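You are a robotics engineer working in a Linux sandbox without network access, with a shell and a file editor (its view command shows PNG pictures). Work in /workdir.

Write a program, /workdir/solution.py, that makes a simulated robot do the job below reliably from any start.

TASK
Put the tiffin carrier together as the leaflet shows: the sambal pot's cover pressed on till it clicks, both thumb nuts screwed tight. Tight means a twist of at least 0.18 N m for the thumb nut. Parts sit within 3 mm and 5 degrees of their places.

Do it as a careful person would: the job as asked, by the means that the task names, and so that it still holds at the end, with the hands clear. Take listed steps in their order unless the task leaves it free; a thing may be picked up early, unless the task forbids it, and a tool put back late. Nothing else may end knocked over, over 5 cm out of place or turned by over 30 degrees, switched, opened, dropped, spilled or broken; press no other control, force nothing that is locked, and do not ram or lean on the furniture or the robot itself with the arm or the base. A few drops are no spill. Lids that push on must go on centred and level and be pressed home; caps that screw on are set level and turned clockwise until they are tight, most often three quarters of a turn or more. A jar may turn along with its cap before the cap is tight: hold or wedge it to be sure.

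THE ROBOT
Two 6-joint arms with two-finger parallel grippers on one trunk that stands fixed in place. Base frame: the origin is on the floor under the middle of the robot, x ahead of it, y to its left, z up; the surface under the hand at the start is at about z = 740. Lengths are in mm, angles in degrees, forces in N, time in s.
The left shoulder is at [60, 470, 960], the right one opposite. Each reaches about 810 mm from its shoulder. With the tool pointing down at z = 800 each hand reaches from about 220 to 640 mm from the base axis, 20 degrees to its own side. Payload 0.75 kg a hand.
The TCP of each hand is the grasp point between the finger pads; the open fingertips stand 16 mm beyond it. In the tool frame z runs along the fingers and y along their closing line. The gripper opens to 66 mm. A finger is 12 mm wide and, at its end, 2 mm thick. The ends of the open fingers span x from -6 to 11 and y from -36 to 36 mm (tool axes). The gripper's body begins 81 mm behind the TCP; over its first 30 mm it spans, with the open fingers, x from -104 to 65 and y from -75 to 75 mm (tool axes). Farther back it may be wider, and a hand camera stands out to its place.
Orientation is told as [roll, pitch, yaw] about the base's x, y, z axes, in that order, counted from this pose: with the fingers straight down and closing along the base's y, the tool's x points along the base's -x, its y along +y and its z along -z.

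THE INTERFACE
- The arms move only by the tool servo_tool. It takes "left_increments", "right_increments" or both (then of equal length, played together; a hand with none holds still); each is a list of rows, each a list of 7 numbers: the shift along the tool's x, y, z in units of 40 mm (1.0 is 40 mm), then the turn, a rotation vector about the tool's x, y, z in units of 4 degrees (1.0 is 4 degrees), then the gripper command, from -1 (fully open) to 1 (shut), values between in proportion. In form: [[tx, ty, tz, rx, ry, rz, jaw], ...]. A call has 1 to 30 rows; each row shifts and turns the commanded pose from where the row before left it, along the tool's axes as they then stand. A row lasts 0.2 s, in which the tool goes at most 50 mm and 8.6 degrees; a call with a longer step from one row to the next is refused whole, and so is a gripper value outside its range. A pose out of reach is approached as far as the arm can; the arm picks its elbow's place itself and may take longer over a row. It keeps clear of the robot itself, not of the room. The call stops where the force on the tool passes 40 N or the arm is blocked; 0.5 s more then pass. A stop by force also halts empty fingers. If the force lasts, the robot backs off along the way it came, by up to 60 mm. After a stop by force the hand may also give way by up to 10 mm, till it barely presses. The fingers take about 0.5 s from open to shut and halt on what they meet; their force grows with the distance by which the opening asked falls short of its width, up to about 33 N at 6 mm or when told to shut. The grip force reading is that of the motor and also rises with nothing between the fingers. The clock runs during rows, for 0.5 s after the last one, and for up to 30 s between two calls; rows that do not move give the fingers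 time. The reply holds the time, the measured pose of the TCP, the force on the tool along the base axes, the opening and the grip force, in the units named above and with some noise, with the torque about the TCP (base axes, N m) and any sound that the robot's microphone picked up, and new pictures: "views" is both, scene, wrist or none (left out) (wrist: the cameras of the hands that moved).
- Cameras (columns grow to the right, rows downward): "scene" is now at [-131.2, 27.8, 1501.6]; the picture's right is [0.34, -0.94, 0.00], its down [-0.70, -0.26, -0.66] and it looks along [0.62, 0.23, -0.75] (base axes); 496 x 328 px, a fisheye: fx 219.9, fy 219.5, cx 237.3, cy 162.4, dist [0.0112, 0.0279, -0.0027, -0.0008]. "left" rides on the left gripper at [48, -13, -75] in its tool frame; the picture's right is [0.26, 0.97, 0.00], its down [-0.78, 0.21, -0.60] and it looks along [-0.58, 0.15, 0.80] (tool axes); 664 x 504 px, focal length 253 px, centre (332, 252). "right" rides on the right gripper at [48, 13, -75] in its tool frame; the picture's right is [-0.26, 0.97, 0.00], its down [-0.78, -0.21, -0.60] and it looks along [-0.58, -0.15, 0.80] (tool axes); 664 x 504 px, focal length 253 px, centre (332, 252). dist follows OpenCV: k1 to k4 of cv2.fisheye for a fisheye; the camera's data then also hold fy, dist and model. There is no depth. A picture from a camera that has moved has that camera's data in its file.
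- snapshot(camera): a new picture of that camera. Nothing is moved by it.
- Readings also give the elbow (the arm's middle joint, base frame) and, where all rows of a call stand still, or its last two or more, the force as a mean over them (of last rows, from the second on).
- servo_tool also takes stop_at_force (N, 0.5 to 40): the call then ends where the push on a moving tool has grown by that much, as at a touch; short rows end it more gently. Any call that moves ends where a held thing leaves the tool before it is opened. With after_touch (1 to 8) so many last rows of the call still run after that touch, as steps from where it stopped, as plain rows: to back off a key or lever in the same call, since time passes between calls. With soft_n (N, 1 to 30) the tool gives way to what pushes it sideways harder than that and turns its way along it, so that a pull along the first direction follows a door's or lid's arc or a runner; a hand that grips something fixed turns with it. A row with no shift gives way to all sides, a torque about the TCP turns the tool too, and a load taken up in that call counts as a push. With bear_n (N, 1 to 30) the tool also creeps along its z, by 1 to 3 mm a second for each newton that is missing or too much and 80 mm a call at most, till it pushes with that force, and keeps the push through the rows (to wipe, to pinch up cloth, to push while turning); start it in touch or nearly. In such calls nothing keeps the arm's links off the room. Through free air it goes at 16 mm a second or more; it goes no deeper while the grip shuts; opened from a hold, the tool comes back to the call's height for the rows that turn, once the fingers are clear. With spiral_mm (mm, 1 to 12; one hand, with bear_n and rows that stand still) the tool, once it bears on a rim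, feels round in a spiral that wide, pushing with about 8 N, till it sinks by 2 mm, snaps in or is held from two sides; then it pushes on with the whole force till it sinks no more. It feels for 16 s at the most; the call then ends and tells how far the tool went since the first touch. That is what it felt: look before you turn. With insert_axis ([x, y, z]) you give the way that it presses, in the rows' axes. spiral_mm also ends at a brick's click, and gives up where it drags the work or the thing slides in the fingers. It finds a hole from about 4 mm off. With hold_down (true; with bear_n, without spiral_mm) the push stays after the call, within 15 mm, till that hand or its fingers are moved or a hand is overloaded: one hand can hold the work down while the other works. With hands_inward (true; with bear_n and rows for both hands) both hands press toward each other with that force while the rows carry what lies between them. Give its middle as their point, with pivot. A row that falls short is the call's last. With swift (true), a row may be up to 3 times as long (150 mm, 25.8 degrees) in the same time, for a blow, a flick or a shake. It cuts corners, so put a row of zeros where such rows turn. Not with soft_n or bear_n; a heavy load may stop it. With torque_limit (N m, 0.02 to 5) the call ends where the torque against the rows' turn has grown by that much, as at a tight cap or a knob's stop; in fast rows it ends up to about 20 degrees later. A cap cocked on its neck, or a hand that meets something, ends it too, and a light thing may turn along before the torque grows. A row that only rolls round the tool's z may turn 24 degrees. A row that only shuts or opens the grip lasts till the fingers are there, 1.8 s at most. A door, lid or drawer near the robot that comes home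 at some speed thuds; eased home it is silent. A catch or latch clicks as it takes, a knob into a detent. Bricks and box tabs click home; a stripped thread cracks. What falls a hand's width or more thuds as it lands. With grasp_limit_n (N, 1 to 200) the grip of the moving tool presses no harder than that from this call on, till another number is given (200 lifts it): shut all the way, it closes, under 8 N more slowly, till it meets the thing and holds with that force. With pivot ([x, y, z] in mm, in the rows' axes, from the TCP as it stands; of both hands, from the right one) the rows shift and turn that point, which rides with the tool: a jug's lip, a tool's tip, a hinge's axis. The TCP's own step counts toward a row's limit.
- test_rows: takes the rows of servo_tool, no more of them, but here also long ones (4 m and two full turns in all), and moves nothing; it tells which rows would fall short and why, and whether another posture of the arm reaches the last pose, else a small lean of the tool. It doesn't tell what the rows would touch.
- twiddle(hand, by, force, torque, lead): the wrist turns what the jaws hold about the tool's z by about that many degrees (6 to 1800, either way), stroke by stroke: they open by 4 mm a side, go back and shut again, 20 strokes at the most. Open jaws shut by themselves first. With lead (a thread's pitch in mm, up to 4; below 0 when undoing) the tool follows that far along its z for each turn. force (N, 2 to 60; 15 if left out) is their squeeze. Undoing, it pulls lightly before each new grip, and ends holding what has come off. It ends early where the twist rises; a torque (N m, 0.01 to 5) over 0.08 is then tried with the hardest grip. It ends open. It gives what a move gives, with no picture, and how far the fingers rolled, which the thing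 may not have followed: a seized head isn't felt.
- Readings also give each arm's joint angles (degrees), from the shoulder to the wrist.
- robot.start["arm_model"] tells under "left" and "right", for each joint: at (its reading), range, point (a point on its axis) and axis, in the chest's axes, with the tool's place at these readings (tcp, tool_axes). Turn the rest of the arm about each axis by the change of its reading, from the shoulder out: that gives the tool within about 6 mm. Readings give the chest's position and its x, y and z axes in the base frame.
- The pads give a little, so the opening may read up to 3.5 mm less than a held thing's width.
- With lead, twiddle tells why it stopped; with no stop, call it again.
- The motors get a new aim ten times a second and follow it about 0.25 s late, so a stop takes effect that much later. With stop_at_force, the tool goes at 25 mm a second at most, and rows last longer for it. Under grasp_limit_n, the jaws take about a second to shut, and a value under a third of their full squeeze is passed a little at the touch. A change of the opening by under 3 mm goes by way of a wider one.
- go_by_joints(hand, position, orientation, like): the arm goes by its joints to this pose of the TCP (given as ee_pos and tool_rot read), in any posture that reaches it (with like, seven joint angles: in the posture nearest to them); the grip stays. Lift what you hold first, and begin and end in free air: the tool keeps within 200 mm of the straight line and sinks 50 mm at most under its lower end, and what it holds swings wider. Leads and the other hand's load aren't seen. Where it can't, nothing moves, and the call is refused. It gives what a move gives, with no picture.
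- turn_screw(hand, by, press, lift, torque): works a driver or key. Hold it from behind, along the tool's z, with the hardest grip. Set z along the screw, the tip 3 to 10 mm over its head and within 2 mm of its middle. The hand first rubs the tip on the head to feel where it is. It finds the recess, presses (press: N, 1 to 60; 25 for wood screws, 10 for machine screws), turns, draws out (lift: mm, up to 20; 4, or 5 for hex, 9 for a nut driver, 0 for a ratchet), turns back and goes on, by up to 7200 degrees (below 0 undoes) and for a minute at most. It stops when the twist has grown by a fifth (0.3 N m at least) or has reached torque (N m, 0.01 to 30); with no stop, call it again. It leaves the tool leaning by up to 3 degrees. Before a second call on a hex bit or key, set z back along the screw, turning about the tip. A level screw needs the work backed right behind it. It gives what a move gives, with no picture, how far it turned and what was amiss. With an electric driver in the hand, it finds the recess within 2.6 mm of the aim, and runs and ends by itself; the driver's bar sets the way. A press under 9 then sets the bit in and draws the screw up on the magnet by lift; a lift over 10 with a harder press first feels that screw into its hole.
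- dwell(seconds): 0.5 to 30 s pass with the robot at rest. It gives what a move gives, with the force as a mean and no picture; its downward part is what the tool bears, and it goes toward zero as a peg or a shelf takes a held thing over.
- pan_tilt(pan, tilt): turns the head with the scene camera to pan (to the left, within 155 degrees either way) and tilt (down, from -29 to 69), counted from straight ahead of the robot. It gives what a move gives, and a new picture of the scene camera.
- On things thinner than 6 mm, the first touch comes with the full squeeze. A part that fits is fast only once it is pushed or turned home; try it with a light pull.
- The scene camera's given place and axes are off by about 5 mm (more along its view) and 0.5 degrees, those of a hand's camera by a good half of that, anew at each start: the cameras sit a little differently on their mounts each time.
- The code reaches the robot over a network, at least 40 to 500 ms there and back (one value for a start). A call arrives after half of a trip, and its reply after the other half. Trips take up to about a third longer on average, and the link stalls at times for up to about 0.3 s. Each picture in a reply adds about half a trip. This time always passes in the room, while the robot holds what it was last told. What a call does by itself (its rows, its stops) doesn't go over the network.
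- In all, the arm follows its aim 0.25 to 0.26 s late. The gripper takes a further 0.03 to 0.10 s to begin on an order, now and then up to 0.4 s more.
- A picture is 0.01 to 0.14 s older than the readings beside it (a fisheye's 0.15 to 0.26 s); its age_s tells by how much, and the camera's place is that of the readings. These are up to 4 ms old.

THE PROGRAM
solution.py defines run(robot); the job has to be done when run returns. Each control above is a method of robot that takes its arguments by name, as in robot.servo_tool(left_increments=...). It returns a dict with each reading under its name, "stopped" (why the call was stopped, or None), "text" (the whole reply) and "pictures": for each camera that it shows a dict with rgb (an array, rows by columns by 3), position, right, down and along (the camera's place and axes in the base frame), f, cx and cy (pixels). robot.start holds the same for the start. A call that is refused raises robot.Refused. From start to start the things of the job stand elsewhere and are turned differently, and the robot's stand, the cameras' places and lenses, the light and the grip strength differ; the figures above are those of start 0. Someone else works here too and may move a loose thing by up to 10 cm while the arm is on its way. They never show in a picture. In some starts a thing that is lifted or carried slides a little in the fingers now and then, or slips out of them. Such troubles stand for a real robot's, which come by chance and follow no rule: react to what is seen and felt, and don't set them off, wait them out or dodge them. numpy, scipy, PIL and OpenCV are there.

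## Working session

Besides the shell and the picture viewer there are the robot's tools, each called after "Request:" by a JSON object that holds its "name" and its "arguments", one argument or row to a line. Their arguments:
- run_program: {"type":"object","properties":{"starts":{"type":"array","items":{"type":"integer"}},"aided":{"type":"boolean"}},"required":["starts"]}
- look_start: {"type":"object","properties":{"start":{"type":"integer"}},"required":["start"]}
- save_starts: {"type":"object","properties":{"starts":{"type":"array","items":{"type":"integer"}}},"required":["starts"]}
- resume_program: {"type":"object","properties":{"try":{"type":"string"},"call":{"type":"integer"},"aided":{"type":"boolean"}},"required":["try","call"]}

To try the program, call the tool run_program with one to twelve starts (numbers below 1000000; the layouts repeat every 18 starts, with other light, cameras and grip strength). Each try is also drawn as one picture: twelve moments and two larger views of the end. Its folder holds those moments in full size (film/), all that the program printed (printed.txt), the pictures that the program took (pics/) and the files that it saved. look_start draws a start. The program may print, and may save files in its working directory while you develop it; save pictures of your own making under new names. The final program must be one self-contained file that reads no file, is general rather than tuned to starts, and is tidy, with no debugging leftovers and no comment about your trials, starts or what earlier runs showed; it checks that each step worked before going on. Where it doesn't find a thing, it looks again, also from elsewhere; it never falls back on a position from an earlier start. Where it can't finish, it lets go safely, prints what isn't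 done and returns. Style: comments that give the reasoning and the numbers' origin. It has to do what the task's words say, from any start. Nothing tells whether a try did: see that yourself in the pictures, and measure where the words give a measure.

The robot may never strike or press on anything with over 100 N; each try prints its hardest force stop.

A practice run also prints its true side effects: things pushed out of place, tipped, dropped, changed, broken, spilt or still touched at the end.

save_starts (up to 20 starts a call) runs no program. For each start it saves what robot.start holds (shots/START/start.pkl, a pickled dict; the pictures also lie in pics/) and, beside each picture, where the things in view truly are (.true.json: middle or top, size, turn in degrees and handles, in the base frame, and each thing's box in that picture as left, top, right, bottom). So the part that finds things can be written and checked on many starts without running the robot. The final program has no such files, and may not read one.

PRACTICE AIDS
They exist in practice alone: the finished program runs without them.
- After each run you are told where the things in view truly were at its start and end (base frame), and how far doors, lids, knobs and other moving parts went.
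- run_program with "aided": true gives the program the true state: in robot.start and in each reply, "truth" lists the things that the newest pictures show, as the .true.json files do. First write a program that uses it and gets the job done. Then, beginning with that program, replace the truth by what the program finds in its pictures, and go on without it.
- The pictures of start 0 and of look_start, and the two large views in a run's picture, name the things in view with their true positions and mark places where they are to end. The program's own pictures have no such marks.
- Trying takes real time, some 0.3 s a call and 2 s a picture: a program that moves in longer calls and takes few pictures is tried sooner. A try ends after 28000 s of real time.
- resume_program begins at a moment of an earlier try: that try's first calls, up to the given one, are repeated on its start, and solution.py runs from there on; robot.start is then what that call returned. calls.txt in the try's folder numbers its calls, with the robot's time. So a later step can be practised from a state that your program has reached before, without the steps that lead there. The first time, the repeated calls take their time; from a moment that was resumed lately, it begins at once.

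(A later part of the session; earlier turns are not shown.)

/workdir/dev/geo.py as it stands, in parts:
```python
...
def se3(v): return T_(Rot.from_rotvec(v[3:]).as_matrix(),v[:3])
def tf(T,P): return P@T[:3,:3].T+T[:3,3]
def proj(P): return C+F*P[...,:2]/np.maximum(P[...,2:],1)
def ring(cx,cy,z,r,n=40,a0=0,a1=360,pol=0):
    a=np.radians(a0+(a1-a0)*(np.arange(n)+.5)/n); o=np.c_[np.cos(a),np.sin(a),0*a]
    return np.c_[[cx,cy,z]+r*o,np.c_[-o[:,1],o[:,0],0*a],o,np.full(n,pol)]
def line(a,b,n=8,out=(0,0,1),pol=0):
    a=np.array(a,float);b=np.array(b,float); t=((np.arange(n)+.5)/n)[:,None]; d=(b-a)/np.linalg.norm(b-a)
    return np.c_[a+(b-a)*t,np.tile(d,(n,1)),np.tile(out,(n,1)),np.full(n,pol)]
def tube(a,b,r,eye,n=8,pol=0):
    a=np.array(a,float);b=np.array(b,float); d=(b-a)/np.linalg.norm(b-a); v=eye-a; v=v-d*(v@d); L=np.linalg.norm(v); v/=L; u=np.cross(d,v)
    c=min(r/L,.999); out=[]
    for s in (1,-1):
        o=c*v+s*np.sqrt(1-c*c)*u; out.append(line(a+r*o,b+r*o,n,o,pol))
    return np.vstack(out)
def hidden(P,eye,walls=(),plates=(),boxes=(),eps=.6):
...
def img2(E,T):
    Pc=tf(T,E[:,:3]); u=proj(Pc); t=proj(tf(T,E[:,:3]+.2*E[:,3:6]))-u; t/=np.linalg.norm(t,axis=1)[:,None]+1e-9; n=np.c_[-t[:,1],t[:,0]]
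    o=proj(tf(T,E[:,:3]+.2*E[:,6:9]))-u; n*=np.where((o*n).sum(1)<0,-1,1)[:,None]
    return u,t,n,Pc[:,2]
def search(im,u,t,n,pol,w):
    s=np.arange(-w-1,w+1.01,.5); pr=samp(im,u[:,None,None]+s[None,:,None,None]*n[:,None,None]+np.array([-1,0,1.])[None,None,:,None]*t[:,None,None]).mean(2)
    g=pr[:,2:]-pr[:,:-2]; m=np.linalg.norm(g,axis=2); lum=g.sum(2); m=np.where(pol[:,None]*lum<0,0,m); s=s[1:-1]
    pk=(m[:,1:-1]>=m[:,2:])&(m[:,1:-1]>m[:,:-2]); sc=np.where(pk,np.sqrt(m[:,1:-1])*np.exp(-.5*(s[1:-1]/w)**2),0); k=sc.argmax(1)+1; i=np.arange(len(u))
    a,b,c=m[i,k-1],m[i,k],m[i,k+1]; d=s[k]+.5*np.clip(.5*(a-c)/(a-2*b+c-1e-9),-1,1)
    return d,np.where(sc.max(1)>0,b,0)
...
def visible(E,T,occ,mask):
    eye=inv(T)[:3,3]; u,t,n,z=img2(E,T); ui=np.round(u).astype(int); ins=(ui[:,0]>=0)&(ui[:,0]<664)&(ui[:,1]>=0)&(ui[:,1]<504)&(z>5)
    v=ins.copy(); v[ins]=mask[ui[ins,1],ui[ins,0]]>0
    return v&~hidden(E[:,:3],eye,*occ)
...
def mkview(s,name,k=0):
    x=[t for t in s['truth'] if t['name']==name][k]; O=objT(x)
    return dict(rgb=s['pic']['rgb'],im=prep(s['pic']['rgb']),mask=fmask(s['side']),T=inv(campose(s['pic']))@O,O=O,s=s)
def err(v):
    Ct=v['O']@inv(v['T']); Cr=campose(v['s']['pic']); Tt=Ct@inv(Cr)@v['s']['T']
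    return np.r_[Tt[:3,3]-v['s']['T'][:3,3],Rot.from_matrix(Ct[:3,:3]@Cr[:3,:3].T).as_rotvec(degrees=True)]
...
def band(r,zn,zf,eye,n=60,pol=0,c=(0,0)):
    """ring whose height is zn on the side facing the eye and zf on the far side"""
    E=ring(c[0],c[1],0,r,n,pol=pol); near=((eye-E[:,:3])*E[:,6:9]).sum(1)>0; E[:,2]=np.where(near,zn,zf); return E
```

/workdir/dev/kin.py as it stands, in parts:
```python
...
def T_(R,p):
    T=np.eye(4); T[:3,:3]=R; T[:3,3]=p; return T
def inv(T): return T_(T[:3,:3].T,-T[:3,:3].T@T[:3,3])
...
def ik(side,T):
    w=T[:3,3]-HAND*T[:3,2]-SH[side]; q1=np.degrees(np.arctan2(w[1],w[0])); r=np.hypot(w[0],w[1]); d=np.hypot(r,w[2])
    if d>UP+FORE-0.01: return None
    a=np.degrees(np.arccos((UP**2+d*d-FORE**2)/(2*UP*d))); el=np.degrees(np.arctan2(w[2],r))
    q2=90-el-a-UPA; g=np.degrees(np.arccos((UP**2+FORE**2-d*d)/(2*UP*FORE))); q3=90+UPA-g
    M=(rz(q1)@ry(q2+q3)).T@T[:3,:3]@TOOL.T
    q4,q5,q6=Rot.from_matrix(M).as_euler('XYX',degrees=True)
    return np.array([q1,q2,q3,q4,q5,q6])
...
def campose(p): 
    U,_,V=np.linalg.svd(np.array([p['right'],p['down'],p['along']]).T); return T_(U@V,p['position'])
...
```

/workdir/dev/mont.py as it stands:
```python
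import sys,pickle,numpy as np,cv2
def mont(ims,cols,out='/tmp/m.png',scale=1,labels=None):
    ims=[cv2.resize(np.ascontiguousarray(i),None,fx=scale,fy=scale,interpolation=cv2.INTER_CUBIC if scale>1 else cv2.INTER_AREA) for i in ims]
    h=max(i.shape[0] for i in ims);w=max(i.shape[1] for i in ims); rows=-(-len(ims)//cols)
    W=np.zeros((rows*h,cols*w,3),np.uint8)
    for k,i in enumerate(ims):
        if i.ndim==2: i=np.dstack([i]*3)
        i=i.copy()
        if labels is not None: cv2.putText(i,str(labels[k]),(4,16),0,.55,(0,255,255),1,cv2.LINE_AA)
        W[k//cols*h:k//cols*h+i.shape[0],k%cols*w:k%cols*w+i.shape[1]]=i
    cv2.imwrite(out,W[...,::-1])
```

```bash
cd /workdir; ls runs; head -90 runs/005*/printed.txt | cut -c1-200
```

```text
002_start5
003_start4
004_start4
005_start13
005_start2
==> runs/005_start13/printed.txt <==
green tiffin tier 9 35.260114431381226
yellow tiffin tier 18 74.05222725868225
pink tiffin tier 25 102.78697490692139
still [ 1.22 -0.52  4.7 ] [ -0.   -1.  -45.3] [0.8, 0.6, 3.3]
still [ 1.02 -0.52  4.5 ] [ -0.   -0.9 -45.3] [1.0, 1.2, 2.1]
still [ 0.82 -0.52  4.3 ] [ -0.1  -0.9 -45.3] [0.3, 1.5, 3.3]
still [ 0.62 -0.52  4.1 ] [ -0.1  -0.9 -45.3] [0.8, 0.4, 3.0]
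0 1.5 [-1.18 -0.62  2.5 ] [0. 0. 0.] [ 0.17 -0.69  0.37 -0.64 -0.16  0.8 ] [-2.7, 0.4, 1.9]
0 1.5 [-2.58 -0.62  0.7 ] [0.1 0.  0.1] [ 0.12 -0.53  0.56 -0.64 -0.15  0.76] [-3.8, 0.8, 1.0]
0 1.5 [-3.88 -0.62 -0.1 ] [ 0.3 -0.1  0.1] [ 0.04 -0.62  0.85 -0.58 -0.27  0.65] [-7.0, 1.3, 0.1]
0 -1.5 [-1.88 -0.42  0.1 ] [0.3 0.2 0.1] [ 0.18 -0.37  0.47 -0.64 -0.23  0.72] [-4.1, 1.2, -0.4]
0 -1.5 [-0.28 -0.52  0.1 ] [0. 0. 0.] [ 0.22 -0.11  0.12 -0.64 -0.14  0.76] [1.5, -0.2, 0.1]
0 -1.5 [ 0.72 -0.62 -0.6 ] [-0.3 -0.2 -0.2] [ 0.25  0.13 -0.04 -0.65 -0.21  0.78] [4.9, -0.5, 0.3]
0 -1.5 [ 1.72 -0.22 -1.  ] [0.  0.3 0. ] [ 0.4   0.35 -0.24 -0.74 -0.18  0.89] [6.1, 0.0, 0.2]
0 -1.5 [ 0.42 -0.32 -3.  ] [-0.2  0.   0. ] [ 0.29  0.52 -0.02 -0.66 -0.26  0.74] [7.0, -1.6, -1.5]
0 -1.5 [ 0.52  0.18 -3.3 ] [-0.2  0.   0. ] [ 0.4   0.63 -0.09 -0.69 -0.16  0.86] [7.1, -2.0, -2.0]
0 1.5 [-1.28  0.08 -3.2 ] [-0.1  0.   0.1] [ 0.31  0.33  0.28 -0.69 -0.23  0.78] [4.9, -0.4, -2.1]
0 1.5 [-2.58 -0.12 -2.9 ] [ 0.2 -0.1  0.1] [ 0.23  0.1   0.52 -0.69 -0.24  0.69] [-0.2, 0.1, -2.9]
0 1.5 [-3.58 -0.22 -2.5 ] [ 0.5 -0.1  0.1] [ 0.21 -0.15  0.76 -0.76 -0.32  0.7 ] [-5.4, 1.7, -1.4]
1 1.5 [-3.18 -1.82 -2.2 ] [0.1 0.  0.1] [-0.09 -0.09  0.61 -0.66 -0.29  0.35] [-1.0, -0.7, -0.8]
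1 1.5 [-2.78 -3.02 -2.1 ] [0.2 0.1 0.1] [-0.24 -0.04  0.52 -0.72 -0.33  0.34] [-2.2, -0.5, 0.6]
1 1.5 [-2.08 -2.52 -2.  ] [ 0.3  0.6 -0.2] [-0.13  0.05  0.39 -0.72 -0.28  0.45] [0.0, -1.3, -0.6]
1 -1.5 [-1.88 -0.92 -1.9 ] [0.1 0.  0. ] [ 0.17 -0.04  0.48 -0.78 -0.37  0.68] [-1.1, -0.6, -0.6]
1 -1.5 [-1.68  0.58 -1.7 ] [0.1 0.  0.1] [ 0.37 -0.11  0.53 -0.68 -0.4   0.83] [-0.3, 0.1, -0.6]
1 -1.5 [-1.58  1.58 -1.5 ] [ 0.1 -0.1  0.1] [ 0.54 -0.15  0.54 -0.68 -0.37  0.9 ] [-3.9, 1.8, -2.3]
1 -1.5 [-2.08  1.18 -1.1 ] [ 0.1 -0.1  0. ] [ 0.45 -0.26  0.6  -0.68 -0.32  0.81] [-3.3, 1.1, 0.5]
1 -1.5 [-1.78  1.58 -0.9 ] [ 0.1 -0.1  0.1] [ 0.56 -0.3   0.6  -0.74 -0.38  0.95] [-1.6, 1.8, 0.2]
1 -1.5 [-1.88  1.08 -0.7 ] [ 0.1 -0.1  0.1] [ 0.47 -0.32  0.59 -0.74 -0.34  0.76] [-3.9, 1.4, -0.4]
1 1.5 [-1.68 -0.62 -0.6 ] [ 0.1 -0.1  0. ] [ 0.2  -0.23  0.45 -0.74 -0.29  0.59] [-1.8, 1.4, 0.0]
1 1.5 [-1.58 -2.12 -0.5 ] [0. 0. 0.] [-0.04 -0.17  0.34 -0.74 -0.25  0.35] [-1.3, -0.5, -0.9]
1 1.5 [-1.48 -3.52 -0.5 ] [0.  0.1 0. ] [-0.31 -0.13  0.28 -0.64 -0.28  0.13] [-1.1, -0.7, 0.8]
2 1.5 [-1.78 -3.32 -1.9 ] [0. 0. 0.] [-0.24 -0.01  0.45 -0.74 -0.51  0.25] [1.7, -1.0, -0.8]
2 1.5 [-2.38 -2.82 -3.2 ] [0.  0.2 0.1] [-0.19  0.13  0.55 -0.72 -0.52  0.28] [0.5, -0.9, -1.6]
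2 1.5 [-3.48 -2.32 -4.4 ] [0.2 0.1 0.2] [-0.15  0.26  0.64 -0.73 -0.39  0.43] [-1.0, -0.8, -3.3]
2 -1.5 [-3.28 -2.42 -2.5 ] [-0.1 -0.1  0.1] [-0.17  0.02  0.53 -0.69 -0.18  0.28] [-2.4, -0.1, -0.5]
2 -1.5 [-1.68 -2.42 -0.9 ] [0.1 0.1 0. ] [-0.12 -0.08  0.31 -0.68 -0.22  0.33] [-0.6, -1.2, 0.4]
2 -1.5 [-0.28 -2.62  0.6 ] [-0.1  0.1 -0.1] [-0.1  -0.21  0.15 -0.67 -0.29  0.34] [-0.2, -1.0, 1.4]
2 -1.5 [ 0.22 -2.72  1.9 ] [-0.1  0.  -0.1] [-0.04 -0.35  0.05 -0.8  -0.22  0.48] [-0.7, 0.0, 2.1]
2 -1.5 [ 0.52 -2.92  2.4 ] [ 0.   0.  -0.1] [-0.11 -0.38 -0.03 -0.7  -0.17  0.36] [-0.4, -0.6, 1.8]
2 -1.5 [ 1.32 -2.92  2.3 ] [-0.1  0.  -0.1] [-0.08 -0.24 -0.19 -0.7  -0.14  0.39] [-0.3, 0.1, 2.5]
2 1.5 [ 1.02 -2.72  0.5 ] [-0.1  0.1 -0.1] [-0.01 -0.08  0.   -0.8  -0.44  0.51] [0.5, -0.8, 1.1]
2 1.5 [-0.48 -2.32 -1.1 ] [-0.1  0.   0. ] [-0.04  0.    0.25 -0.71 -0.46  0.43] [-1.3, -0.4, -0.9]
2 1.5 [-0.88 -2.12 -2.6 ] [0. 0. 0.] [-0.01  0.16  0.37 -0.75 -0.6   0.48] [1.3, 0.0, -1.0]
pink tiffin tier 70 258.0710642337799
tiffin lid 79 291.92621970176697
still [3.02 1.02 4.7 ] [ 0.3 -1.  44.8] [1.9, 0.2, 4.5]
still [2.82 1.02 4.5 ] [ 0.3 -0.9 44.8] [1.7, -0.2, 2.9]
still [2.62 0.92 4.3 ] [ 0.3 -0.9 44.8] [1.0, 0.7, 3.2]
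still [2.32 0.82 4.4 ] [ 0.4 -0.9 44.8] [0.8, -0.5, 2.9]
0 1.5 [0.52 0.62 3.4 ] [-0.1  0.  -0.1] [-0.27 -0.57  0.09  0.71 -0.17 -0.64] [-1.0, -0.8, 2.2]
0 1.5 [-1.18  0.62  1.7 ] [0.1 0.1 0.1] [-0.16 -0.47  0.32  0.72 -0.19 -0.53] [-6.3, -3.5, 0.5]
0 1.5 [-2.58  0.82  0.9 ] [0.3 0.2 0. ] [-0.   -0.47  0.5   0.66 -0.18 -0.34] [-6.8, -3.6, -0.1]
0 -1.5 [-0.88  0.92  1.  ] [0.1 0.  0. ] [-0.11 -0.23  0.12  0.66 -0.04 -0.45] [-1.4, -0.8, 0.8]
0 -1.5 [0.72 1.02 0.9 ] [-0.1  0.  -0.2] [-0.23 -0.04 -0.14  0.69 -0.07 -0.58] [3.6, 1.1, 0.4]
0 -1.5 [1.72 0.82 0.5 ] [-0.2  0.  -0.1] [-0.33  0.12 -0.29  0.69 -0.08 -0.78] [6.2, 2.0, -0.3]
0 -1.5 [ 1.52  0.02 -1.  ] [-0.1  0.  -0.1] [-0.43  0.35 -0.3   0.7   0.01 -0.79] [6.5, 3.3, 0.1]
0 -1.5 [ 1.32 -0.48 -2.7 ] [-0.3 -0.2 -0.3] [-0.47  0.51 -0.14  0.68 -0.2  -0.72] [8.4, 3.6, -0.8]
0 -1.5 [ 2.22 -0.58 -3.2 ] [-0.2  0.  -0.1] [-0.55  0.68 -0.27  0.68 -0.24 -0.8 ] [7.2, 3.4, -1.1]
0 1.5 [ 0.42 -0.58 -3.1 ] [-0.2  0.   0.1] [-0.4   0.47  0.01  0.64 -0.21 -0.73] [5.7, 2.5, -0.8]
0 1.5 [-1.08 -0.48 -2.8 ] [0.  0.1 0.1] [-0.27  0.23  0.29  0.64 -0.26 -0.61] [0.9, 0.6, -1.8]
0 1.5 [-2.78 -0.58 -2.5 ] [0.2 0.1 0.1] [-0.15  0.01  0.55  0.61 -0.2  -0.46] [-3.3, -1.8, -3.2]
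1 1.5 [-2.28 -1.78 -1.6 ] [0.3 0.2 0.2] [-0.36 -0.16  0.59  0.64 -0.17 -0.69] [-3.9, -3.5, -1.8]
1 1.5 [-1.28 -2.78 -0.8 ] [0.2 0.2 0.2] [-0.59 -0.29  0.6   0.71 -0.25 -0.85] [-4.9, -3.3, -0.5]
1 1.5 [-1.78 -1.98 -0.3 ] [0.2 0.2 0.1] [-0.41 -0.41  0.68  0.62 -0.32 -0.73] [-5.9, -3.6, 0.1]
1 -1.5 [-1.48 -0.28 -0.1 ] [0.2 0.1 0.1] [-0.21 -0.25  0.4   0.62 -0.2  -0.53] [-4.1, -3.2, -0.5]
1 -1.5 [-1.18  1.42 -0.1 ] [0.3 0.1 0. ] [-0.01 -0.08  0.14  0.62 -0.12 -0.33] [-0.1, 0.3, 0.1]
1 -1.5 [-1.28  2.82 -0.2 ] [-0.1 -0.1 -0.1] [ 0.18  0.03 -0.    0.62 -0.09 -0.24] [1.6, 2.3, 0.7]
1 -1.5 [-0.98  3.82 -0.1 ] [ 0.  -0.1  0.1] [ 0.29  0.14 -0.19  0.62 -0.01 -0.13] [3.1, 2.3, 0.0]
1 -1.5 [-1.08  3.82 -1.6 ] [-0.1 -0.1 -0.1] [ 0.29  0.22  0.04  0.66 -0.4  -0.16] [4.8, 3.6, 0.7]
1 -1.5 [-0.68  3.62 -1.4 ] [-0.1 -0.1 -0.1] [ 0.25  0.29 -0.12  0.63 -0.23 -0.18] [2.8, 2.8, -0.6]
1 1.5 [-0.68  1.92 -1.3 ] [ 0.  -0.1  0.1] [ 0.02  0.15  0.07  0.63 -0.27 -0.3 ] [2.0, 2.4, -1.3]
1 1.5 [-0.78  0.32 -1.2 ] [0.  0.  0.1] [-0.18  0.    0.27  0.63 -0.32 -0.51] [-1.0, 0.4, -1.3]
1 1.5 [-0.88 -1.18 -1.1 ] [0.  0.1 0.1] [-0.37 -0.14  0.45  0.63 -0.36 -0.7 ] [-3.4, -2.2, -0.6]
2 1.5 [-1.38 -1.48 -2.5 ] [0.1 0.1 0.2] [-0.38  0.08  0.44  0.64 -0.26 -0.71] [-1.3, -2.4, -1.5]
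2 1.5 [-1.88 -1.48 -3.5 ] [0.  0.2 0.3] [-0.37  0.23  0.44  0.68 -0.19 -0.82] [-1.8, -1.2, -2.5]
2 1.5 [-1.68 -1.28 -4.6 ] [0.1 0.1 0.2] [-0.32  0.31  0.57  0.6  -0.52 -0.73] [-0.9, -1.2, -3.4]
2 -1.5 [-1.68 -1.38 -2.9 ] [0.1 0.1 0.1] [-0.33  0.14  0.45  0.6  -0.22 -0.74] [0.4, 0.0, -1.6]
2 -1.5 [-0.78 -0.68 -1.  ] [0.  0.  0.1] [-0.34  0.03  0.18  0.67 -0.04 -0.68] [0.8, -0.1, -0.6]
2 -1.5 [-0.38 -0.38  0.6 ] [0.1 0.  0.1] [-0.31 -0.17  0.12  0.62  0.   -0.73] [-1.5, -0.5, 1.0]
2 -1.5 [0.62 0.32 2.  ] [-0.1  0.  -0.1] [-0.28 -0.29 -0.02  0.61 -0.06 -0.6 ] [-0.5, -0.4, 1.2]
2 -1.5 [1.02 0.62 3.3 ] [-0.1  0.  -0.1] [-0.3  -0.44 -0.08  0.68 -0.04 -0.65] [1.3, 0.1, 2.0]
2 -1.5 [1.52 1.02 4.6 ] [-0.1  0.  -0.2] [-0.24 -0.54 -0.22  0.6   0.08 -0.56] [0.3, -0.2, 2.6]
2 1.5 [1.32 1.02 2.5 ] [-0.1  0.  -0.1] [-0.23 -0.36 -0.02  0.6  -0.3  -0.54] [-0.9, -0.5, 1.8]
2 1.5 [0.62 0.62 0.7 ] [0. 0. 0.] [-0.24 -0.14  0.05  0.61 -0.28 -0.56] [0.3, -1.0, 0.3]
2 1.5 [-0.48  0.12 -0.7 ] [0. 0. 0.] [-0.23 -0.02  0.19  0.63 -0.22 -0.56] [-1.5, -0.4, -0.8]
[  41.91    6.63   19.65   87.64   44.42 -107.56]
time 405.5560727119446

==> runs/005_start2/printed.txt <==
green tiffin tier 9 32.70811653137207
yellow tiffin tier 18 64.45886278152466
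pink tiffin tier 27 102.02244830131531
still [ 0.62 -2.52  2.4 ] [ -0.3  -1.1 -45.4] [0.9, -0.1, 3.0]
still [ 0.42 -2.52  2.3 ] [ -0.3  -1.  -45.4] [1.2, 1.1, 2.9]
still [ 0.32 -2.52  2.1 ] [ -0.3  -1.  -45.4] [0.3, 0.9, 2.6]
still [ 0.22 -2.52  2.  ] [ -0.3  -1.  -45.4] [1.1, -0.1, 2.7]
0 1.5 [-1.38 -2.52  1.5 ] [ 0.   0.  -0.1] [-0.03 -0.61  0.52 -0.85 -0.5   0.8 ] [-2.2, 0.1, 1.5]
0 1.5 [-3.08 -2.62 -0.7 ] [0.1 0.  0. ] [-0.1  -0.47  0.8  -0.86 -0.57  0.74] [-5.1, 0.9, 0.4]
0 1.5 [-5.08 -2.42 -2.  ] [0.  0.  0.1] [-0.14 -0.46  1.09 -0.87 -0.5   0.7 ] [-7.0, 1.3, -1.1]
0 -1.5 [-3.28 -2.42 -1.8 ] [0.1 0.  0.1] [-0.05 -0.24  0.74 -0.93 -0.46  0.73] [-1.9, -0.3, -0.4]
0 -1.5 [-1.78 -2.32 -1.8 ] [0. 0. 0.] [ 0.02 -0.    0.41 -0.93 -0.36  0.8 ] [2.8, -0.9, -0.1]
0 -1.5 [-1.68 -1.92 -2.8 ] [-0.1  0.1 -0.1] [ 0.08  0.22  0.32 -0.91 -0.28  0.84] [6.8, -1.7, -0.5]
0 -1.5 [-1.18 -1.72 -3.2 ] [-0.2  0.   0. ] [ 0.17  0.37  0.21 -1.01 -0.26  0.99] [8.5, -1.9, -0.8]
0 -1.5 [-0.78 -1.52 -3.  ] [ 0.  -0.1  0. ] [ 0.17  0.37  0.15 -0.91 -0.27  0.94] [8.2, -1.9, 0.1]
0 -1.5 [-1.28 -1.22 -3.2 ] [-0.1  0.   0. ] [ 0.2   0.3   0.3  -0.91 -0.34  0.97] [8.2, -0.9, -0.9]
0 1.5 [-2.88 -1.22 -3.2 ] [0.1 0.  0. ] [ 0.14  0.05  0.65 -0.91 -0.44  0.91] [1.7, 0.0, -1.0]
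0 1.5 [-4.18 -1.32 -3.  ] [0.2 0.  0.1] [ 0.08 -0.18  0.92 -0.91 -0.48  0.85] [-3.7, 1.4, -1.8]
0 1.5 [-5.38 -1.42 -2.1 ] [ 0.2 -0.1  0.2] [ 0.05 -0.51  1.17 -0.97 -0.48  0.85] [-6.0, 2.0, -2.2]
1 1.5 [-4.58 -3.12 -1.9 ] [0.2 0.  0.1] [-0.19 -0.33  0.89 -0.97 -0.37  0.61] [-6.6, 1.1, 0.2]
1 1.5 [-3.88 -3.02 -1.6 ] [0.2 0.4 0.1] [-0.11 -0.3   0.78 -1.03 -0.38  0.52] [-3.3, -0.3, -0.8]
1 1.5 [-3.38 -2.92 -1.4 ] [0.1 0.1 0. ] [-0.08 -0.25  0.66 -1.03 -0.31  0.45] [-1.0, -0.8, -0.7]
1 -1.5 [-3.28 -1.42 -1.2 ] [0.  0.  0.1] [ 0.16 -0.31  0.69 -1.03 -0.29  0.69] [-2.0, 0.5, -0.8]
1 -1.5 [-3.18 -0.02 -1.  ] [ 0.1 -0.1  0.1] [ 0.38 -0.36  0.72 -1.03 -0.26  0.91] [-4.2, 2.2, -0.2]
1 -1.5 [-2.98  0.78 -0.8 ] [ 0.1 -0.1  0. ] [ 0.47 -0.41  0.74 -0.93 -0.29  1.04] [-4.1, 2.5, 0.3]
1 -1.5 [-2.98  0.58 -0.5 ] [ 0.1 -0.1  0.1] [ 0.43 -0.43  0.71 -0.93 -0.24  1.01] [-4.9, 1.9, 0.2]
1 -1.5 [-3.18  0.38 -0.9 ] [ 0.2 -0.1  0.1] [ 0.42 -0.47  0.85 -1.   -0.43  1.13] [-5.7, 2.4, 1.1]
1 -1.5 [-3.38  0.98 -0.8 ] [0. 0. 0.] [ 0.51 -0.53  0.92 -1.   -0.44  1.12] [-2.3, 1.6, 0.0]
1 1.5 [-3.08 -0.72 -0.6 ] [ 0.2 -0.1  0.1] [ 0.25 -0.44  0.74 -1.   -0.35  0.96] [-4.8, 1.5, -0.7]
1 1.5 [-2.88 -2.32 -0.5 ] [0.1 0.  0.1] [ 0.01 -0.36  0.61 -1.   -0.3   0.72] [-3.8, 1.0, -0.6]
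1 1.5 [-2.48 -3.42 -0.5 ] [0.1 0.1 0.1] [-0.14 -0.25  0.46 -1.   -0.26  0.46] [-2.9, 0.0, 0.0]
2 1.5 [-2.78 -3.02 -2.  ] [0.1 0.1 0. ] [-0.12 -0.12  0.61 -0.93 -0.46  0.45] [-1.4, -0.5, -1.2]
2 1.5 [-3.98 -2.42 -3.2 ] [0.2 0.  0.1] [-0.07 -0.02  0.73 -0.94 -0.32  0.51] [-2.1, -0.1, -2.5]
2 1.5 [-4.38 -2.22 -4.4 ] [0.  0.  0.1] [-0.03  0.1   0.83 -0.98 -0.4   0.46] [-1.6, -1.6, -2.7]
2 -1.5 [-3.48 -2.12 -2.7 ] [0.1 0.  0.1] [ 0.03 -0.04  0.66 -1.   -0.31  0.53] [-1.1, -1.0, -1.3]
2 -1.5 [-2.98 -2.12 -1.  ] [0.  0.1 0. ] [ 0.03 -0.21  0.51 -0.97 -0.13  0.52] [1.0, -0.3, -0.1]
2 -1.5 [-1.68 -2.32  0.5 ] [-0.1  0.1 -0.1] [ 0.04 -0.34  0.36 -0.96 -0.21  0.53] [1.3, -0.2, 1.5]
2 -1.5 [-1.08 -2.52  1.9 ] [ 0.   0.  -0.1] [ 0.06 -0.42  0.16 -1.02 -0.02  0.58] [1.6, 0.4, 1.3]
2 -1.5 [-0.28 -2.62  2.5 ] [-0.1  0.1 -0.1] [ 0.07 -0.55  0.22 -1.01 -0.3   0.59] [0.8, -1.0, 3.0]
2 -1.5 [-0.18 -2.62  2.9 ] [ 0.2  0.  -0.5] [ 0.07 -0.58  0.16 -1.02 -0.22  0.6 ] [-0.7, -0.6, 2.1]
2 1.5 [-0.48 -2.42  1.  ] [-0.1  0.  -0.1] [ 0.06 -0.4   0.34 -0.95 -0.48  0.55] [1.9, -1.1, 0.4]
2 1.5 [-1.98 -2.22 -0.5 ] [0. 0. 0.] [ 0.04 -0.29  0.52 -0.96 -0.41  0.54] [-1.3, 1.0, -0.4]
2 1.5 [-2.48 -2.22 -1.8 ] [ 0.1 -0.1  0. ] [ 0.06 -0.09  0.53 -1.03 -0.35  0.59] [-2.6, 0.4, -1.5]
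pink tiffin tier 72 234.80112886428833
tiffin lid 81 268.9760830402374
still [2.72 2.62 3.2 ] [ 0.4 -0.6 44.8] [1.3, -0.5, 3.7]
still [2.52 2.62 3.  ] [ 0.5 -0.6 44.8] [1.1, -0.2, 2.5]
still [2.42 2.62 2.9 ] [ 0.5 -0.6 44.8] [1.1, 0.7, 3.1]
still [2.32 2.62 2.7 ] [ 0.5 -0.5 44.8] [0.5, 0.7, 2.6]
0 1.5 [0.82 2.82 1.6 ] [ 0.   0.  -0.1] [ 0.03  0.06 -0.44  0.7   0.24 -0.09] [-2.1, 0.0, 1.6]
0 1.5 [-0.98  2.72  0.5 ] [0. 0. 0.] [ 0.08 -0.05 -0.02  0.75  0.07 -0.07] [-5.1, -1.0, 0.8]
0 1.5 [-2.28  2.92 -0.5 ] [0.2 0.  0. ] [ 0.16 -0.03  0.16  0.76  0.09 -0.09] [-7.9, -2.4, -0.4]
0 -1.5 [-0.68  2.92 -0.5 ] [0. 0. 0.] [ 0.09  0.22 -0.24  0.76  0.24 -0.16] [-1.1, -0.4, 0.9]
0 -1.5 [ 0.82  2.72 -1.2 ] [ 0.1 -0.2 -0.2] [-0.01  0.51 -0.54  0.76  0.25 -0.25] [4.8, 1.8, 0.9]
0 -1.5 [ 0.72  2.22 -2.6 ] [-0.2  0.  -0.2] [-0.07  0.72 -0.57  0.76  0.29 -0.32] [4.8, 1.7, 0.0]
0 -1.5 [ 0.42  1.62 -4.5 ] [-0.5 -0.1 -0.3] [-0.13  0.93 -0.5   0.76  0.23 -0.39] [7.8, 2.5, -1.4]
0 -1.5 [ 0.42  1.32 -5.6 ] [-0.5 -0.1 -0.2] [-0.17  1.14 -0.59  0.77  0.33 -0.43] [7.9, 1.2, -1.6]
0 -1.5 [ 1.32  1.62 -5.4 ] [-0.1  0.   0.1] [-0.18  1.29 -0.85  0.77  0.45 -0.53] [9.0, 2.0, -1.7]
0 1.5 [-0.38  1.62 -5.3 ] [-0.1  0.   0.1] [-0.1   1.01 -0.44  0.77  0.32 -0.45] [4.4, 1.0, -2.2]
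0 1.5 [-1.78  1.72 -5.1 ] [0.  0.1 0.1] [ 0.02  0.75 -0.08  0.67  0.17 -0.29] [1.8, 1.4, -2.5]
0 1.5 [-2.58  1.82 -4.1 ] [0.2 0.  0.1] [ 0.05  0.49  0.12  0.71  0.15 -0.28] [-2.6, -0.4, -2.1]
1 1.5 [-2.38  0.52 -3.7 ] [0.1 0.1 0.2] [-0.13  0.42  0.15  0.71  0.19 -0.46] [-3.6, -1.9, -2.0]
1 1.5 [-2.38  0.52 -3.3 ] [0.4 0.4 0.7] [-0.15  0.33  0.2   0.76  0.14 -0.6 ] [-4.7, -1.8, -1.8]
1 1.5 [-2.28  0.32 -3.  ] [0.2 0.1 0.1] [-0.14  0.28  0.21  0.67  0.13 -0.54] [-3.7, -3.0, -1.0]
1 -1.5 [-2.18  1.92 -2.8 ] [0.  0.1 0.1] [ 0.06  0.37  0.03  0.67  0.22 -0.34] [-3.2, -2.0, -0.6]
1 -1.5 [-1.98  3.42 -2.7 ] [0.1 0.  0. ] [ 0.25  0.47 -0.16  0.66  0.3  -0.16] [-0.3, -0.4, -1.1]
1 -1.5 [-1.98  4.92 -2.6 ] [0. 0. 0.] [ 0.42  0.49 -0.21  0.71  0.25 -0.01] [2.8, 2.0, -0.5]
1 -1.5 [-1.88  4.52 -2.7 ] [ 0.  -0.2  0. ] [ 0.37  0.49 -0.19  0.71  0.23  0.04] [4.5, 2.1, -0.2]
1 -1.5 [-1.18  4.42 -2.7 ] [0. 0. 0.] [ 0.32  0.6  -0.35  0.71  0.29 -0.  ] [2.9, 2.5, -0.5]
1 -1.5 [-0.58  4.02 -2.7 ] [ 0.  -0.6 -0.2] [ 0.25  0.67 -0.47  0.71  0.33 -0.18] [5.2, 1.8, 0.3]
1 1.5 [-0.58  2.52 -2.7 ] [0. 0. 0.] [ 0.05  0.59 -0.34  0.71  0.29 -0.37] [2.4, 0.7, -0.5]
1 1.5 [-0.58  1.02 -2.6 ] [0. 0. 0.] [-0.14  0.5  -0.22  0.71  0.26 -0.57] [-0.6, -1.4, -0.7]
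1 1.5 [-0.58 -0.38 -2.5 ] [0. 0. 0.] [-0.32  0.42 -0.11  0.71  0.23 -0.75] [0.2, 0.3, -0.6]
2 1.5 [-1.08  0.12 -3.8 ] [-0.1  0.   0.1] [-0.26  0.55 -0.05  0.76  0.16 -0.7 ] [-0.1, -0.5, -2.1]
2 1.5 [-1.78  0.12 -5.2 ] [0.  0.1 0.1] [-0.21  0.62  0.16  0.71 -0.01 -0.63] [1.2, -0.2, -2.0]
2 1.5 [-2.58  0.32 -6.2 ] [0.1 0.1 0.2] [-0.12  0.77  0.14  0.66  0.17 -0.52] [-2.6, -1.6, -2.3]
2 -1.5 [-2.08  0.82 -4.4 ] [0.4 0.4 0.2] [-0.08  0.59  0.03  0.66  0.23 -0.48] [1.4, -0.8, -0.4]
2 -1.5 [-1.58  1.02 -2.8 ] [0. 0. 0.] [-0.12  0.44 -0.08  0.76  0.31 -0.56] [2.0, -0.5, -1.0]
2 -1.5 [-0.28  1.42 -1.3 ] [0.  0.1 0. ] [-0.1   0.33 -0.23  0.71  0.21 -0.53] [0.3, -0.6, 0.4]
2 -1.5 [0.22 1.62 0.1 ] [ 0.   0.  -0.1] [-0.08  0.22 -0.36  0.66  0.32 -0.48] [0.6, 0.4, 1.5]
2 -1.5 [0.72 2.22 1.3 ] [ 0.   0.  -0.1] [-0.02  0.09 -0.42  0.66  0.28 -0.43] [0.5, -0.2, 2.0]
2 -1.5 [1.12 2.42 2.2 ] [ 0.1  0.  -0.2] [-0.03  0.03 -0.53  0.71  0.36 -0.57] [-1.0, -0.6, 2.2]
2 1.5 [0.92 2.32 0.6 ] [0. 0. 0.] [-0.02  0.19 -0.43  0.66  0.19 -0.43] [-2.4, -0.4, 1.2]
2 1.5 [ 0.62  2.22 -1.  ] [-0.1  0.   0. ] [-0.04  0.36 -0.34  0.71  0.07 -0.57] [0.9, -0.5, 1.0]
2 1.5 [-0.58  1.82 -2.2 ] [0. 0. 0.] [-0.02  0.43 -0.2   0.66  0.17 -0.52] [1.0, -0.3, -0.7]
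[  41.91    6.63   19.65   87.64   44.42 -107.56]
time 372.05054116249084
```

```bash
cd /workdir; cat > dev/mods.py <<'E'
from geo import *
def eyes(z,ew=7):
    E=[]
    for s in (1,-1):
        E+=[ring(s*69,0,z,9.55,24,*((-125,125) if s>0 else (55,305)),pol=-1),ring(s*69,0,z,3.97,20,pol=1)]
        for t in (1,-1): E.append(line([s*56,t*ew,z],[s*61,t*ew,z],4,(0,t,0),-1))
    return E
def tier(p,eye):
    E=[band(52.3,51,48.7,eye,80,-1),band(55,48.8,51,eye,80),ring(0,0,7.8,52.25,40),ring(0,0,5.8,54.5,40),tube([0,0,10],[0,0,42],54.5,eye)]+eyes(47.4)
    return np.vstack(E),([(0,0,53.5,7,47)],[(0,0,49.5,53,54),(0,0,7,0,53)],[])
def lid(p,eye):
    E=[ring(0,0,9.1,55.1,60,pol=-1),ring(0,0,9.4,10.05,20,pol=1),tube([0,0,10],[0,0,23],10.05,eye,4,1)]+eyes(10.5)
    return np.vstack(E),([(0,0,9.3,9.4,24)],[(0,0,24,0,9)],[])
def coarse2(v,model,p={},rng=8,step=.8):
    im,mask,T=v['im'],v['mask'],v['T']
    E,occ=model(p,inv(T)[:3,3]); E=E[~hidden(E[:,:3],inv(T)[:3,3],*occ)][::2]
    g=cv2.GaussianBlur(im,(0,0),1.5); gx=cv2.Sobel(g,-1,1,0)/8*mask[...,None]; gy=cv2.Sobel(g,-1,0,1)/8*mask[...,None]
    a=np.arange(-rng,rng+.01,step); A=np.stack(np.meshgrid(a,a,[0.]),-1).reshape(-1,3); Rs=Rot.from_rotvec(A,degrees=True).as_matrix()
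    best=(-1,T)
    for sc in (.94,1,1.06):
      for ro in (-4,0,4):
        T1=T.copy(); T1[:3,3]*=sc; T1[:3,:3]=T1[:3,:3]@rz(ro); _,t,n,_=img2(E,T1)
        u=proj(np.einsum('kij,nj->kni',Rs,tf(T1,E[:,:3]))); ui=np.clip(np.round(u).astype(int),0,[663,503])
        w=gx[ui[...,1],ui[...,0]]*n[:,:1]+gy[ui[...,1],ui[...,0]]*n[:,1:]; s=np.sqrt(np.linalg.norm(w,axis=2)*(w.sum(2)*E[:,9]>=0)).sum(1); k=s.argmax()
        if s[k]>best[0]: best=(s[k],T_(Rs[k],[0,0,0])@T1)
    v['T']=best[1]
def posefit(v,model,p={},ws=(6,4,3,2,2,1.5,1.5)):
    for w in ws:
        T=v['T']; E,occ=model(p,inv(T)[:3,3]); E=E[visible(E,T,occ,v['mask'])]; u,t,n,z=img2(E,T); d,m=search(v['im'],u,t,n,E[:,9],w); wt=np.minimum(m/12,1)*(m>2.5)
        Jm=np.array([((proj(tf(T@se3(e*1e-4),E[:,:3]))-u)*n).sum(1)/1e-4 for e in np.eye(6)]).T; x=np.zeros(6)
        for k in range(5):
            W=wt/(1+((d-Jm@x)/max(.3,w/(2+k)))**2); Hs=Jm.T@(Jm*W[:,None])+np.diag([1e-3]*3+[5]*3); x=np.linalg.solve(Hs,Jm.T@(W*d))
        v['T']=T@se3(x)
    v['H']=Hs/.1; v['inl']=np.mean((np.abs(d-Jm@x)<.7)&(m>2.5)); v['rms']=1.48*np.median(np.abs(d-Jm@x)[m>2.5])
E
cat > /tmp/t.py <<'E'
import sys; sys.path.insert(0,'/workdir/dev')
from mods import *
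for run in ['005_start2','005_start13']:
    S=pickle.load(open(f'runs/{run}/log.pkl','rb'))['shots']; out=[]
    for i,s in enumerate(S):
        if s['kind'] not in('rand','step'): continue
        v=mkview(s,s['name']); m=lid if 'lid' in s['name'] else tier
        coarse2(v,m); posefit(v,m)
        out.append(dict(i=i,side=s['side'],name=s['name'],kind=s['kind'],Tco=v['T'],H=v['H'],inl=v['inl'],O=v['O'],T=s['T'],cmd=s['cmd'],cam=campose(s['pic']),err=err(v),last=s['last']))
        if run=='005_start2' and s['kind']=='rand': print(i,s['side'][0],s['name'][:4],'%.2f'%v['inl'],np.round(ik(s['side'],s['T'])),err(v))
    print(run,np.sort([o['inl'] for o in out])[:12])
    pickle.dump(out,open(f'/tmp/fit_{run}.pkl','wb'))
E
time python3 /tmp/t.py
```

```text
0 l gree 0.80 [ 19.   6.  35. -37.  57.   4.] [-7.68 -0.44 -0.55  2.81 -0.92 -2.48]
1 l gree 0.92 [-10.   2.  22.  -1.  67.  -7.] [-2.44 -0.33  1.98  1.89 -1.74 -2.67]
2 l gree 0.86 [-10.   0.  21.  -1.  70.  -2.] [-1.99  0.21  2.12  1.92 -1.54 -2.54]
3 l gree 0.91 [-10.   1.  22.  -1.  66.  20.] [-2.72  0.83  2.2   1.81 -1.78 -2.63]
4 l gree 0.89 [-11.   1.  22.  -1.  67.  41.] [-2.77  2.66  2.08  1.53 -1.99 -2.63]
5 l gree 0.84 [ 16.  16.  13. -26.  80.  79.] [-6.56  4.36 -2.81  2.31 -1.3  -2.12]
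6 l gree 0.82 [-10.  -0.  20.  -1.  70.  49.] [-2.73  3.64  2.09  1.46 -2.   -2.53]
7 l gree 0.91 [-11.   1.  22.  -1.  66.  65.] [-1.1   3.58  2.54  1.5  -1.76 -2.62]
8 l gree 0.51 [-26.  12.  26.  16.  56.  51.] [-0.16 -0.63  8.82  1.61 -1.44 -3.2 ]
9 l yell 0.89 [ -5.  14.   4. -10.  61. 106.] [-2.22  3.14  1.32  1.92 -1.72 -1.92]
10 l yell 0.52 [-21.  10.  26.  26.  31.  26.] [-10.66   0.01   4.68   0.24  -3.01  -4.14]
11 l yell 0.85 [-13.  17.   6.   0.  52.  26.] [-5.07 -1.26  2.11  1.86 -2.24 -2.4 ]
12 l yell 0.90 [-17.   8.  27.  18.  28. -22.] [-5.96 -7.52  2.29  1.87 -2.11 -3.06]
13 l yell 0.89 [-16.  15.   5.   7.  56. -34.] [-4.63 -5.48  2.39  2.33 -2.37 -2.47]
14 l yell 0.89 [-29.  15.  15.  34.  49. -86.] [ -3.29 -10.89   2.93   1.74  -1.92  -3.26]
15 l yell 0.91 [ -33.   16.    9.   32.   61. -114.] [ -1.04 -11.21   3.57   1.83  -1.83  -2.89]
16 l yell 0.82 [ -4.  16.   3. -12.  59. -69.] [-3.32 -4.21  1.43  2.62 -1.96 -2.01]
17 l yell 0.93 [ -19.   18.    2.   11.   61. -104.] [-1.16 -8.02  3.41  2.35 -2.08 -2.52]
18 l pink 0.90 [ -75.    7.   21.   34.   47. -130.] [ -9.   -11.66   4.77   0.23  -2.2   -2.76]
19 l pink 0.94 [-82.  27. -14.  30.  82. -92.] [ -7.84 -10.52   2.9   -0.04  -2.46  -2.35]
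20 l pink 0.89 [-58.  13.   7.   0.  56.   9.] [-4.63 -1.    2.19 -0.15 -2.87 -2.22]
21 l pink 0.90 [-33.  19.   0. -32.  72.  62.] [-2.99  3.59 -2.81  0.94 -2.4  -1.41]
22 l pink 0.91 [-41. -13.  31. -21.  48.  62.] [-2.85  2.21  0.14  0.82 -2.76 -1.68]
23 l pink 0.87 [-57.  31. -25.   0.  85.  41.] [-1.97 -0.08  2.09 -0.29 -2.69 -1.6 ]
24 l pink 0.86 [-58.  37. -20.   0.  72.  52.] [-1.03 -0.7   2.16 -0.31 -2.46 -2.07]
25 l pink 0.85 [-58.  38. -20.   0.  71.  55.] [-0.95 -0.9   2.42 -0.22 -2.38 -2.14]
26 l pink 0.82 [-53.  25.   3. -13.  53. 104.] [ 0.56 -0.19  0.99 -0.05 -2.22 -2.26]
63 r pink 0.89 [ 59.  28. -15.   5.  63.  88.] [ 1.   -0.43 -4.74 -1.18 -2.45  1.07]
64 r pink 0.86 [ 81.  42. -34. -31.  82. 106.] [ 1.01  2.66 -0.5  -0.59 -2.87  0.97]
65 r pink 0.84 [ 79.  47. -39. -31.  83.  99.] [ 1.2   2.37 -0.07 -0.63 -2.85  0.99]
66 r pink 0.76 [ 69.  60. -63. -15.  95.  74.] [ 1.21  0.89 -2.38 -1.13 -2.99  0.24]
67 r pink 0.85 [52. 23.  6. 26. 39. 38.] [-0.93  0.28 -6.04 -1.35 -1.9   1.72]
68 r pink 0.44 [ 62.  33. -15.  -2.  57.  64.] [ 3.32  4.5   2.07 -2.71 -0.12  1.21]
69 r pink 0.85 [ 70.  44. -39. -15.  81.  57.] [ 1.71  1.76 -2.33 -0.99 -2.95  0.62]
70 r pink 0.88 [ 79.  32. -12. -31.  62.  76.] [ 1.16  3.51 -0.31 -0.46 -2.7   1.49]
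71 r pink 0.93 [ 78.  27.  -5. -31.  56.   8.] [ 1.32  4.53 -0.5  -0.35 -2.48  1.67]
72 r tiff 0.81 [ 20.  15.  14.   1.  62. -95.] [ 2.32  1.71 -2.37 -2.54 -0.67  1.71]
73 r tiff 0.81 [ 49.  -7.  34. -34.  60. -18.] [ 6.3   3.36  0.32 -1.44 -1.89  1.76]
74 r tiff 0.81 [ 18.  20.  12.   1.  57. -33.] [ 2.3   0.14 -2.03 -2.18 -0.91  1.79]
75 r tiff 0.79 [ 36.  42. -40. -18. 112.   7.] [ 3.18 -3.75  1.67 -1.07 -1.68  0.54]
76 r tiff 0.81 [17. 17. 10.  1. 63. 14.] [ 1.64 -1.65 -2.21 -1.99 -1.13  1.59]
77 r tiff 0.79 [ 16.  30. -18.   1.  93.  50.] [ 2.03 -5.05 -2.65 -1.49 -0.75  0.87]
78 r tiff 0.80 [16. 16. 16.  1. 60. 87.] [ 0.62 -2.83 -2.01 -1.54 -0.78  1.7 ]
79 r tiff 0.82 [16. 16. 17.  1. 58. 97.] [ 0.57 -2.48 -1.86 -1.61 -0.78  1.77]
80 r tiff 0.80 [ 15.  15.  17.   1.  58. 103.] [ 0.49 -2.22 -1.83 -1.66 -0.78  1.78]
005_start2 [0.44 0.51 0.52 0.76 0.79 0.79 0.8  0.8  0.8  0.81 0.81 0.81]
005_start13 [0.37 0.38 0.38 0.38 0.39 0.4  0.4  0.4  0.4  0.4  0.41 0.41]
real	0m37.529s
user	0m35.400s
sys	0m1.823s
```

```bash
cd /workdir; cat > /tmp/cal.py <<'E'
import sys; sys.path.insert(0,'/workdir/dev')
from mods import *
def grav(side,q):
    T,P,A=fk(side,q,True); w=P[3]; e=P[2]; s=P[1]
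    ms=[(0.79,s+(e-s)*.69,1),(0.32,e+(w-e)*.35,2),(0.41,e+(w-e)*.84,3),(.3,w+T[:3,2]*55,4),(.75,w+T[:3,2]*105+T[:3,0]*-20,5)]
    tau=np.zeros(6)
    for m,c,k in ms:
        for j in range(k+1): tau[j]+=A[j]@np.cross(c-P[j],[0,0,-9.81*m])/1000
    return tau
def lg(T): return np.r_[T[:3,3],Rot.from_matrix(T[:3,:3]).as_rotvec()]
def calib(D,side,terms,show=False):
    names=sorted({d['name'] for d in D})
    for d in D:
        d['q']=ik(side,d['T']); d['tau']=grav(side,d['q']); d['X']=inv(d['T'])@d['cam']; d['lag']=ik(side,d['cmd'])-d['q']
        S=np.linalg.inv(d['H'])+np.diag([.2**2]*3+[.001**2]*3); d['L']=np.linalg.cholesky(np.linalg.inv(S)).T
    pri=np.r_[[2]*6,[2]*3,[.005]*3,[1 if 'flex' in terms else 1e-6]*6,[1 if 'back' in terms else 1e-6]*6,[1 if 'lag' in terms else 1e-6]*6,[5 if 'geo' in terms else 1e-6]*3,[.02 if 'geo' in terms else 1e-6]*3,[.05 if 'gain' in terms else 1e-6]*6,np.tile([.4,.4,.4,.003,.003,.006],len(names))]
    def pred(x,d):
        q=d['q']+x[:6]+x[12:18]*d['tau']+x[18:24]*np.tanh(d['tau']/.03)+x[24:30]*np.tanh(d['lag']/.2)+x[36:42]*np.degrees(np.sin(np.radians(d['q'])))
        B=T_(np.eye(3),SH[side]); k=42+6*names.index(d['name'])
        return inv(B@se3(x[30:36])@inv(B)@fk(side,q)@d['X']@se3(x[6:12]))@d['O']@se3(x[k:k+6])
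    def res(z): 
        x=z*pri; return np.concatenate([d['L']@lg(inv(d['Tco'])@pred(x,d)) for d in D]+[z])
    s=least_squares(res,np.zeros(len(pri)),loss='soft_l1',f_scale=2,max_nfev=15); x=s.x*pri
    R=np.array([lg(inv(d['Tco'])@pred(x,d)) for d in D]); R[:,3:]*=57.3
    print(side,terms,'cost %.0f'%s.cost,'n',len(D),'rms',R.std(0))
    print('   dq',x[:6],'cam',x[6:9],x[9:12]*57.3,*[f'{n} {x[k:k+6]}' for n,k in (('flex',12),('back',18),('lag',24),('geo',30),('gain',36)) if n in terms])
    if show:
        for d,r in zip(D,R): print(d['i'],np.round(d['q']),d['tau'],r)
    return x
if __name__=='__main__':
  A=pickle.load(open('/tmp/fit_005_start2.pkl','rb'))
  for side in ['left','right']:
    D=[d for d in A if d['side']==side and d['kind']=='rand' and d['inl']>.7]
    for terms in [[],['flex'],['flex','back'],['flex','back','lag'],['flex','geo'],['flex','gain']]: calib(D,side,terms)
E
time python3 /tmp/cal.py
```

```text
left [] cost 94 n 25 rms [0.19 0.17 0.21 0.13 0.12 0.06]
   dq [-1.1   0.11  0.05  2.3  -1.22  0.85] cam [-0.23 -1.84 -4.91] [-0.4  -0.    0.01]
left ['flex'] cost 87 n 25 rms [0.18 0.16 0.19 0.13 0.12 0.06]
   dq [-1.12 -0.22  0.08  2.31 -1.26  0.83] cam [-0.21 -1.87 -4.92] [-0.42 -0.01  0.01] flex [ 0.    0.03  0.04  0.11  0.03 -1.03]
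left ['flex', 'back'] cost 101 n 25 rms [0.26 0.21 0.27 0.16 0.12 0.05]
   dq [-1.14 -0.47  0.35  2.31 -1.33  0.67] cam [-0.13 -2.34 -4.79] [-0.47 -0.02  0.  ] flex [0.   0.04 0.03 0.4  0.1  0.02] back [ 0.   -0.12  0.09 -0.07 -0.02 -0.08]
left ['flex', 'back', 'lag'] cost 169 n 25 rms [0.58 0.47 0.24 0.16 0.14 0.08]
   dq [-1.14 -0.54  0.92  2.27 -1.41  0.54] cam [-0.04 -2.43 -4.41] [-0.47 -0.02  0.  ] flex [-0.    0.03 -0.11  0.11  0.27 -0.04] back [ 0.   -0.14  0.23 -0.04  0.02 -0.1 ] lag [ 0.02 -0.01 -0.03  0.09  0.02  0.02]
left ['flex', 'geo'] cost 486 n 25 rms [0.68 0.77 0.51 0.44 0.26 0.15]
   dq [-0.73 -0.77  0.18  2.27 -1.33  0.55] cam [ 0.03 -0.84 -0.96] [ 0.03 -0.    0.01] flex [-0.    0.03  0.09  0.23  0.03 -0.  ] geo [-3.01 -0.45  0.15 -0.   -0.   -0.  ]
left ['flex', 'gain'] cost 358 n 25 rms [0.97 0.35 0.32 0.37 0.19 0.14]
   dq [-0.99 -1.13 -0.    2.23 -1.28  0.5 ] cam [ 0.01 -2.   -2.1 ] [-0.1  -0.01  0.  ] flex [-0.   -0.    0.21 -0.02 -0.04 -0.04] gain [ 0.    0.02  0.01 -0.   -0.   -0.  ]
right [] cost 76 n 17 rms [0.32 0.21 0.39 0.35 0.15 0.08]
   dq [ 0.7   0.26 -0.09 -2.4  -0.17  0.23] cam [-0.75 -0.45  1.91] [-0.05  0.04  0.03]
right ['flex'] cost 74 n 17 rms [0.3  0.23 0.43 0.36 0.14 0.08]
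   dq [ 0.7   0.12  0.05 -2.39 -0.19  0.25] cam [-0.77 -0.23  1.73] [-0.02  0.04  0.03] flex [ 0.    0.01 -0.03 -0.09 -0.   -0.65]
right ['flex', 'back'] cost 71 n 17 rms [0.31 0.23 0.42 0.36 0.14 0.07]
   dq [ 0.68  0.15 -0.04 -2.36 -0.21  0.23] cam [-0.77 -0.18  1.59] [-0.01  0.03  0.02] flex [ 0.    0.01 -0.01 -0.15  0.16  0.5 ] back [-0.    0.04 -0.01 -0.   -0.03 -0.12]
right ['flex', 'back', 'lag'] cost 64 n 17 rms [0.37 0.15 0.39 0.37 0.14 0.08]
   dq [ 0.67  0.12 -0.13 -2.36 -0.23  0.23] cam [-0.77 -0.29  1.54] [-0.04  0.02  0.02] flex [-0.    0.02  0.02 -0.09  0.18  0.52] back [-0.    0.03 -0.03 -0.02 -0.04 -0.1 ] lag [-0.04 -0.    0.01 -0.09  0.02 -0.03]
right ['flex', 'geo'] cost 105 n 17 rms [0.4  0.26 0.55 0.39 0.13 0.09]
   dq [ 0.53  0.33  0.06 -2.38 -0.22  0.18] cam [-0.29  0.22  0.39] [-0.06 -0.02 -0.01] flex [ 0.    0.03 -0.04 -0.26 -0.01 -0.01] geo [ 0.07  0.93 -0.77  0.   -0.01  0.  ]
right ['flex', 'gain'] cost 59 n 17 rms [0.27 0.14 0.46 0.36 0.14 0.08]
   dq [ 0.98 -0.08 -0.22 -2.43  0.07  0.24] cam [-0.77  0.29  1.06] [-0.07  0.06  0.06] flex [-0.    0.09  0.02  0.36 -0.22 -0.75] gain [-0.01 -0.01 -0.    0.01 -0.01  0.  ]
real	0m53.117s
user	1m5.061s
sys	0m0.116s
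```

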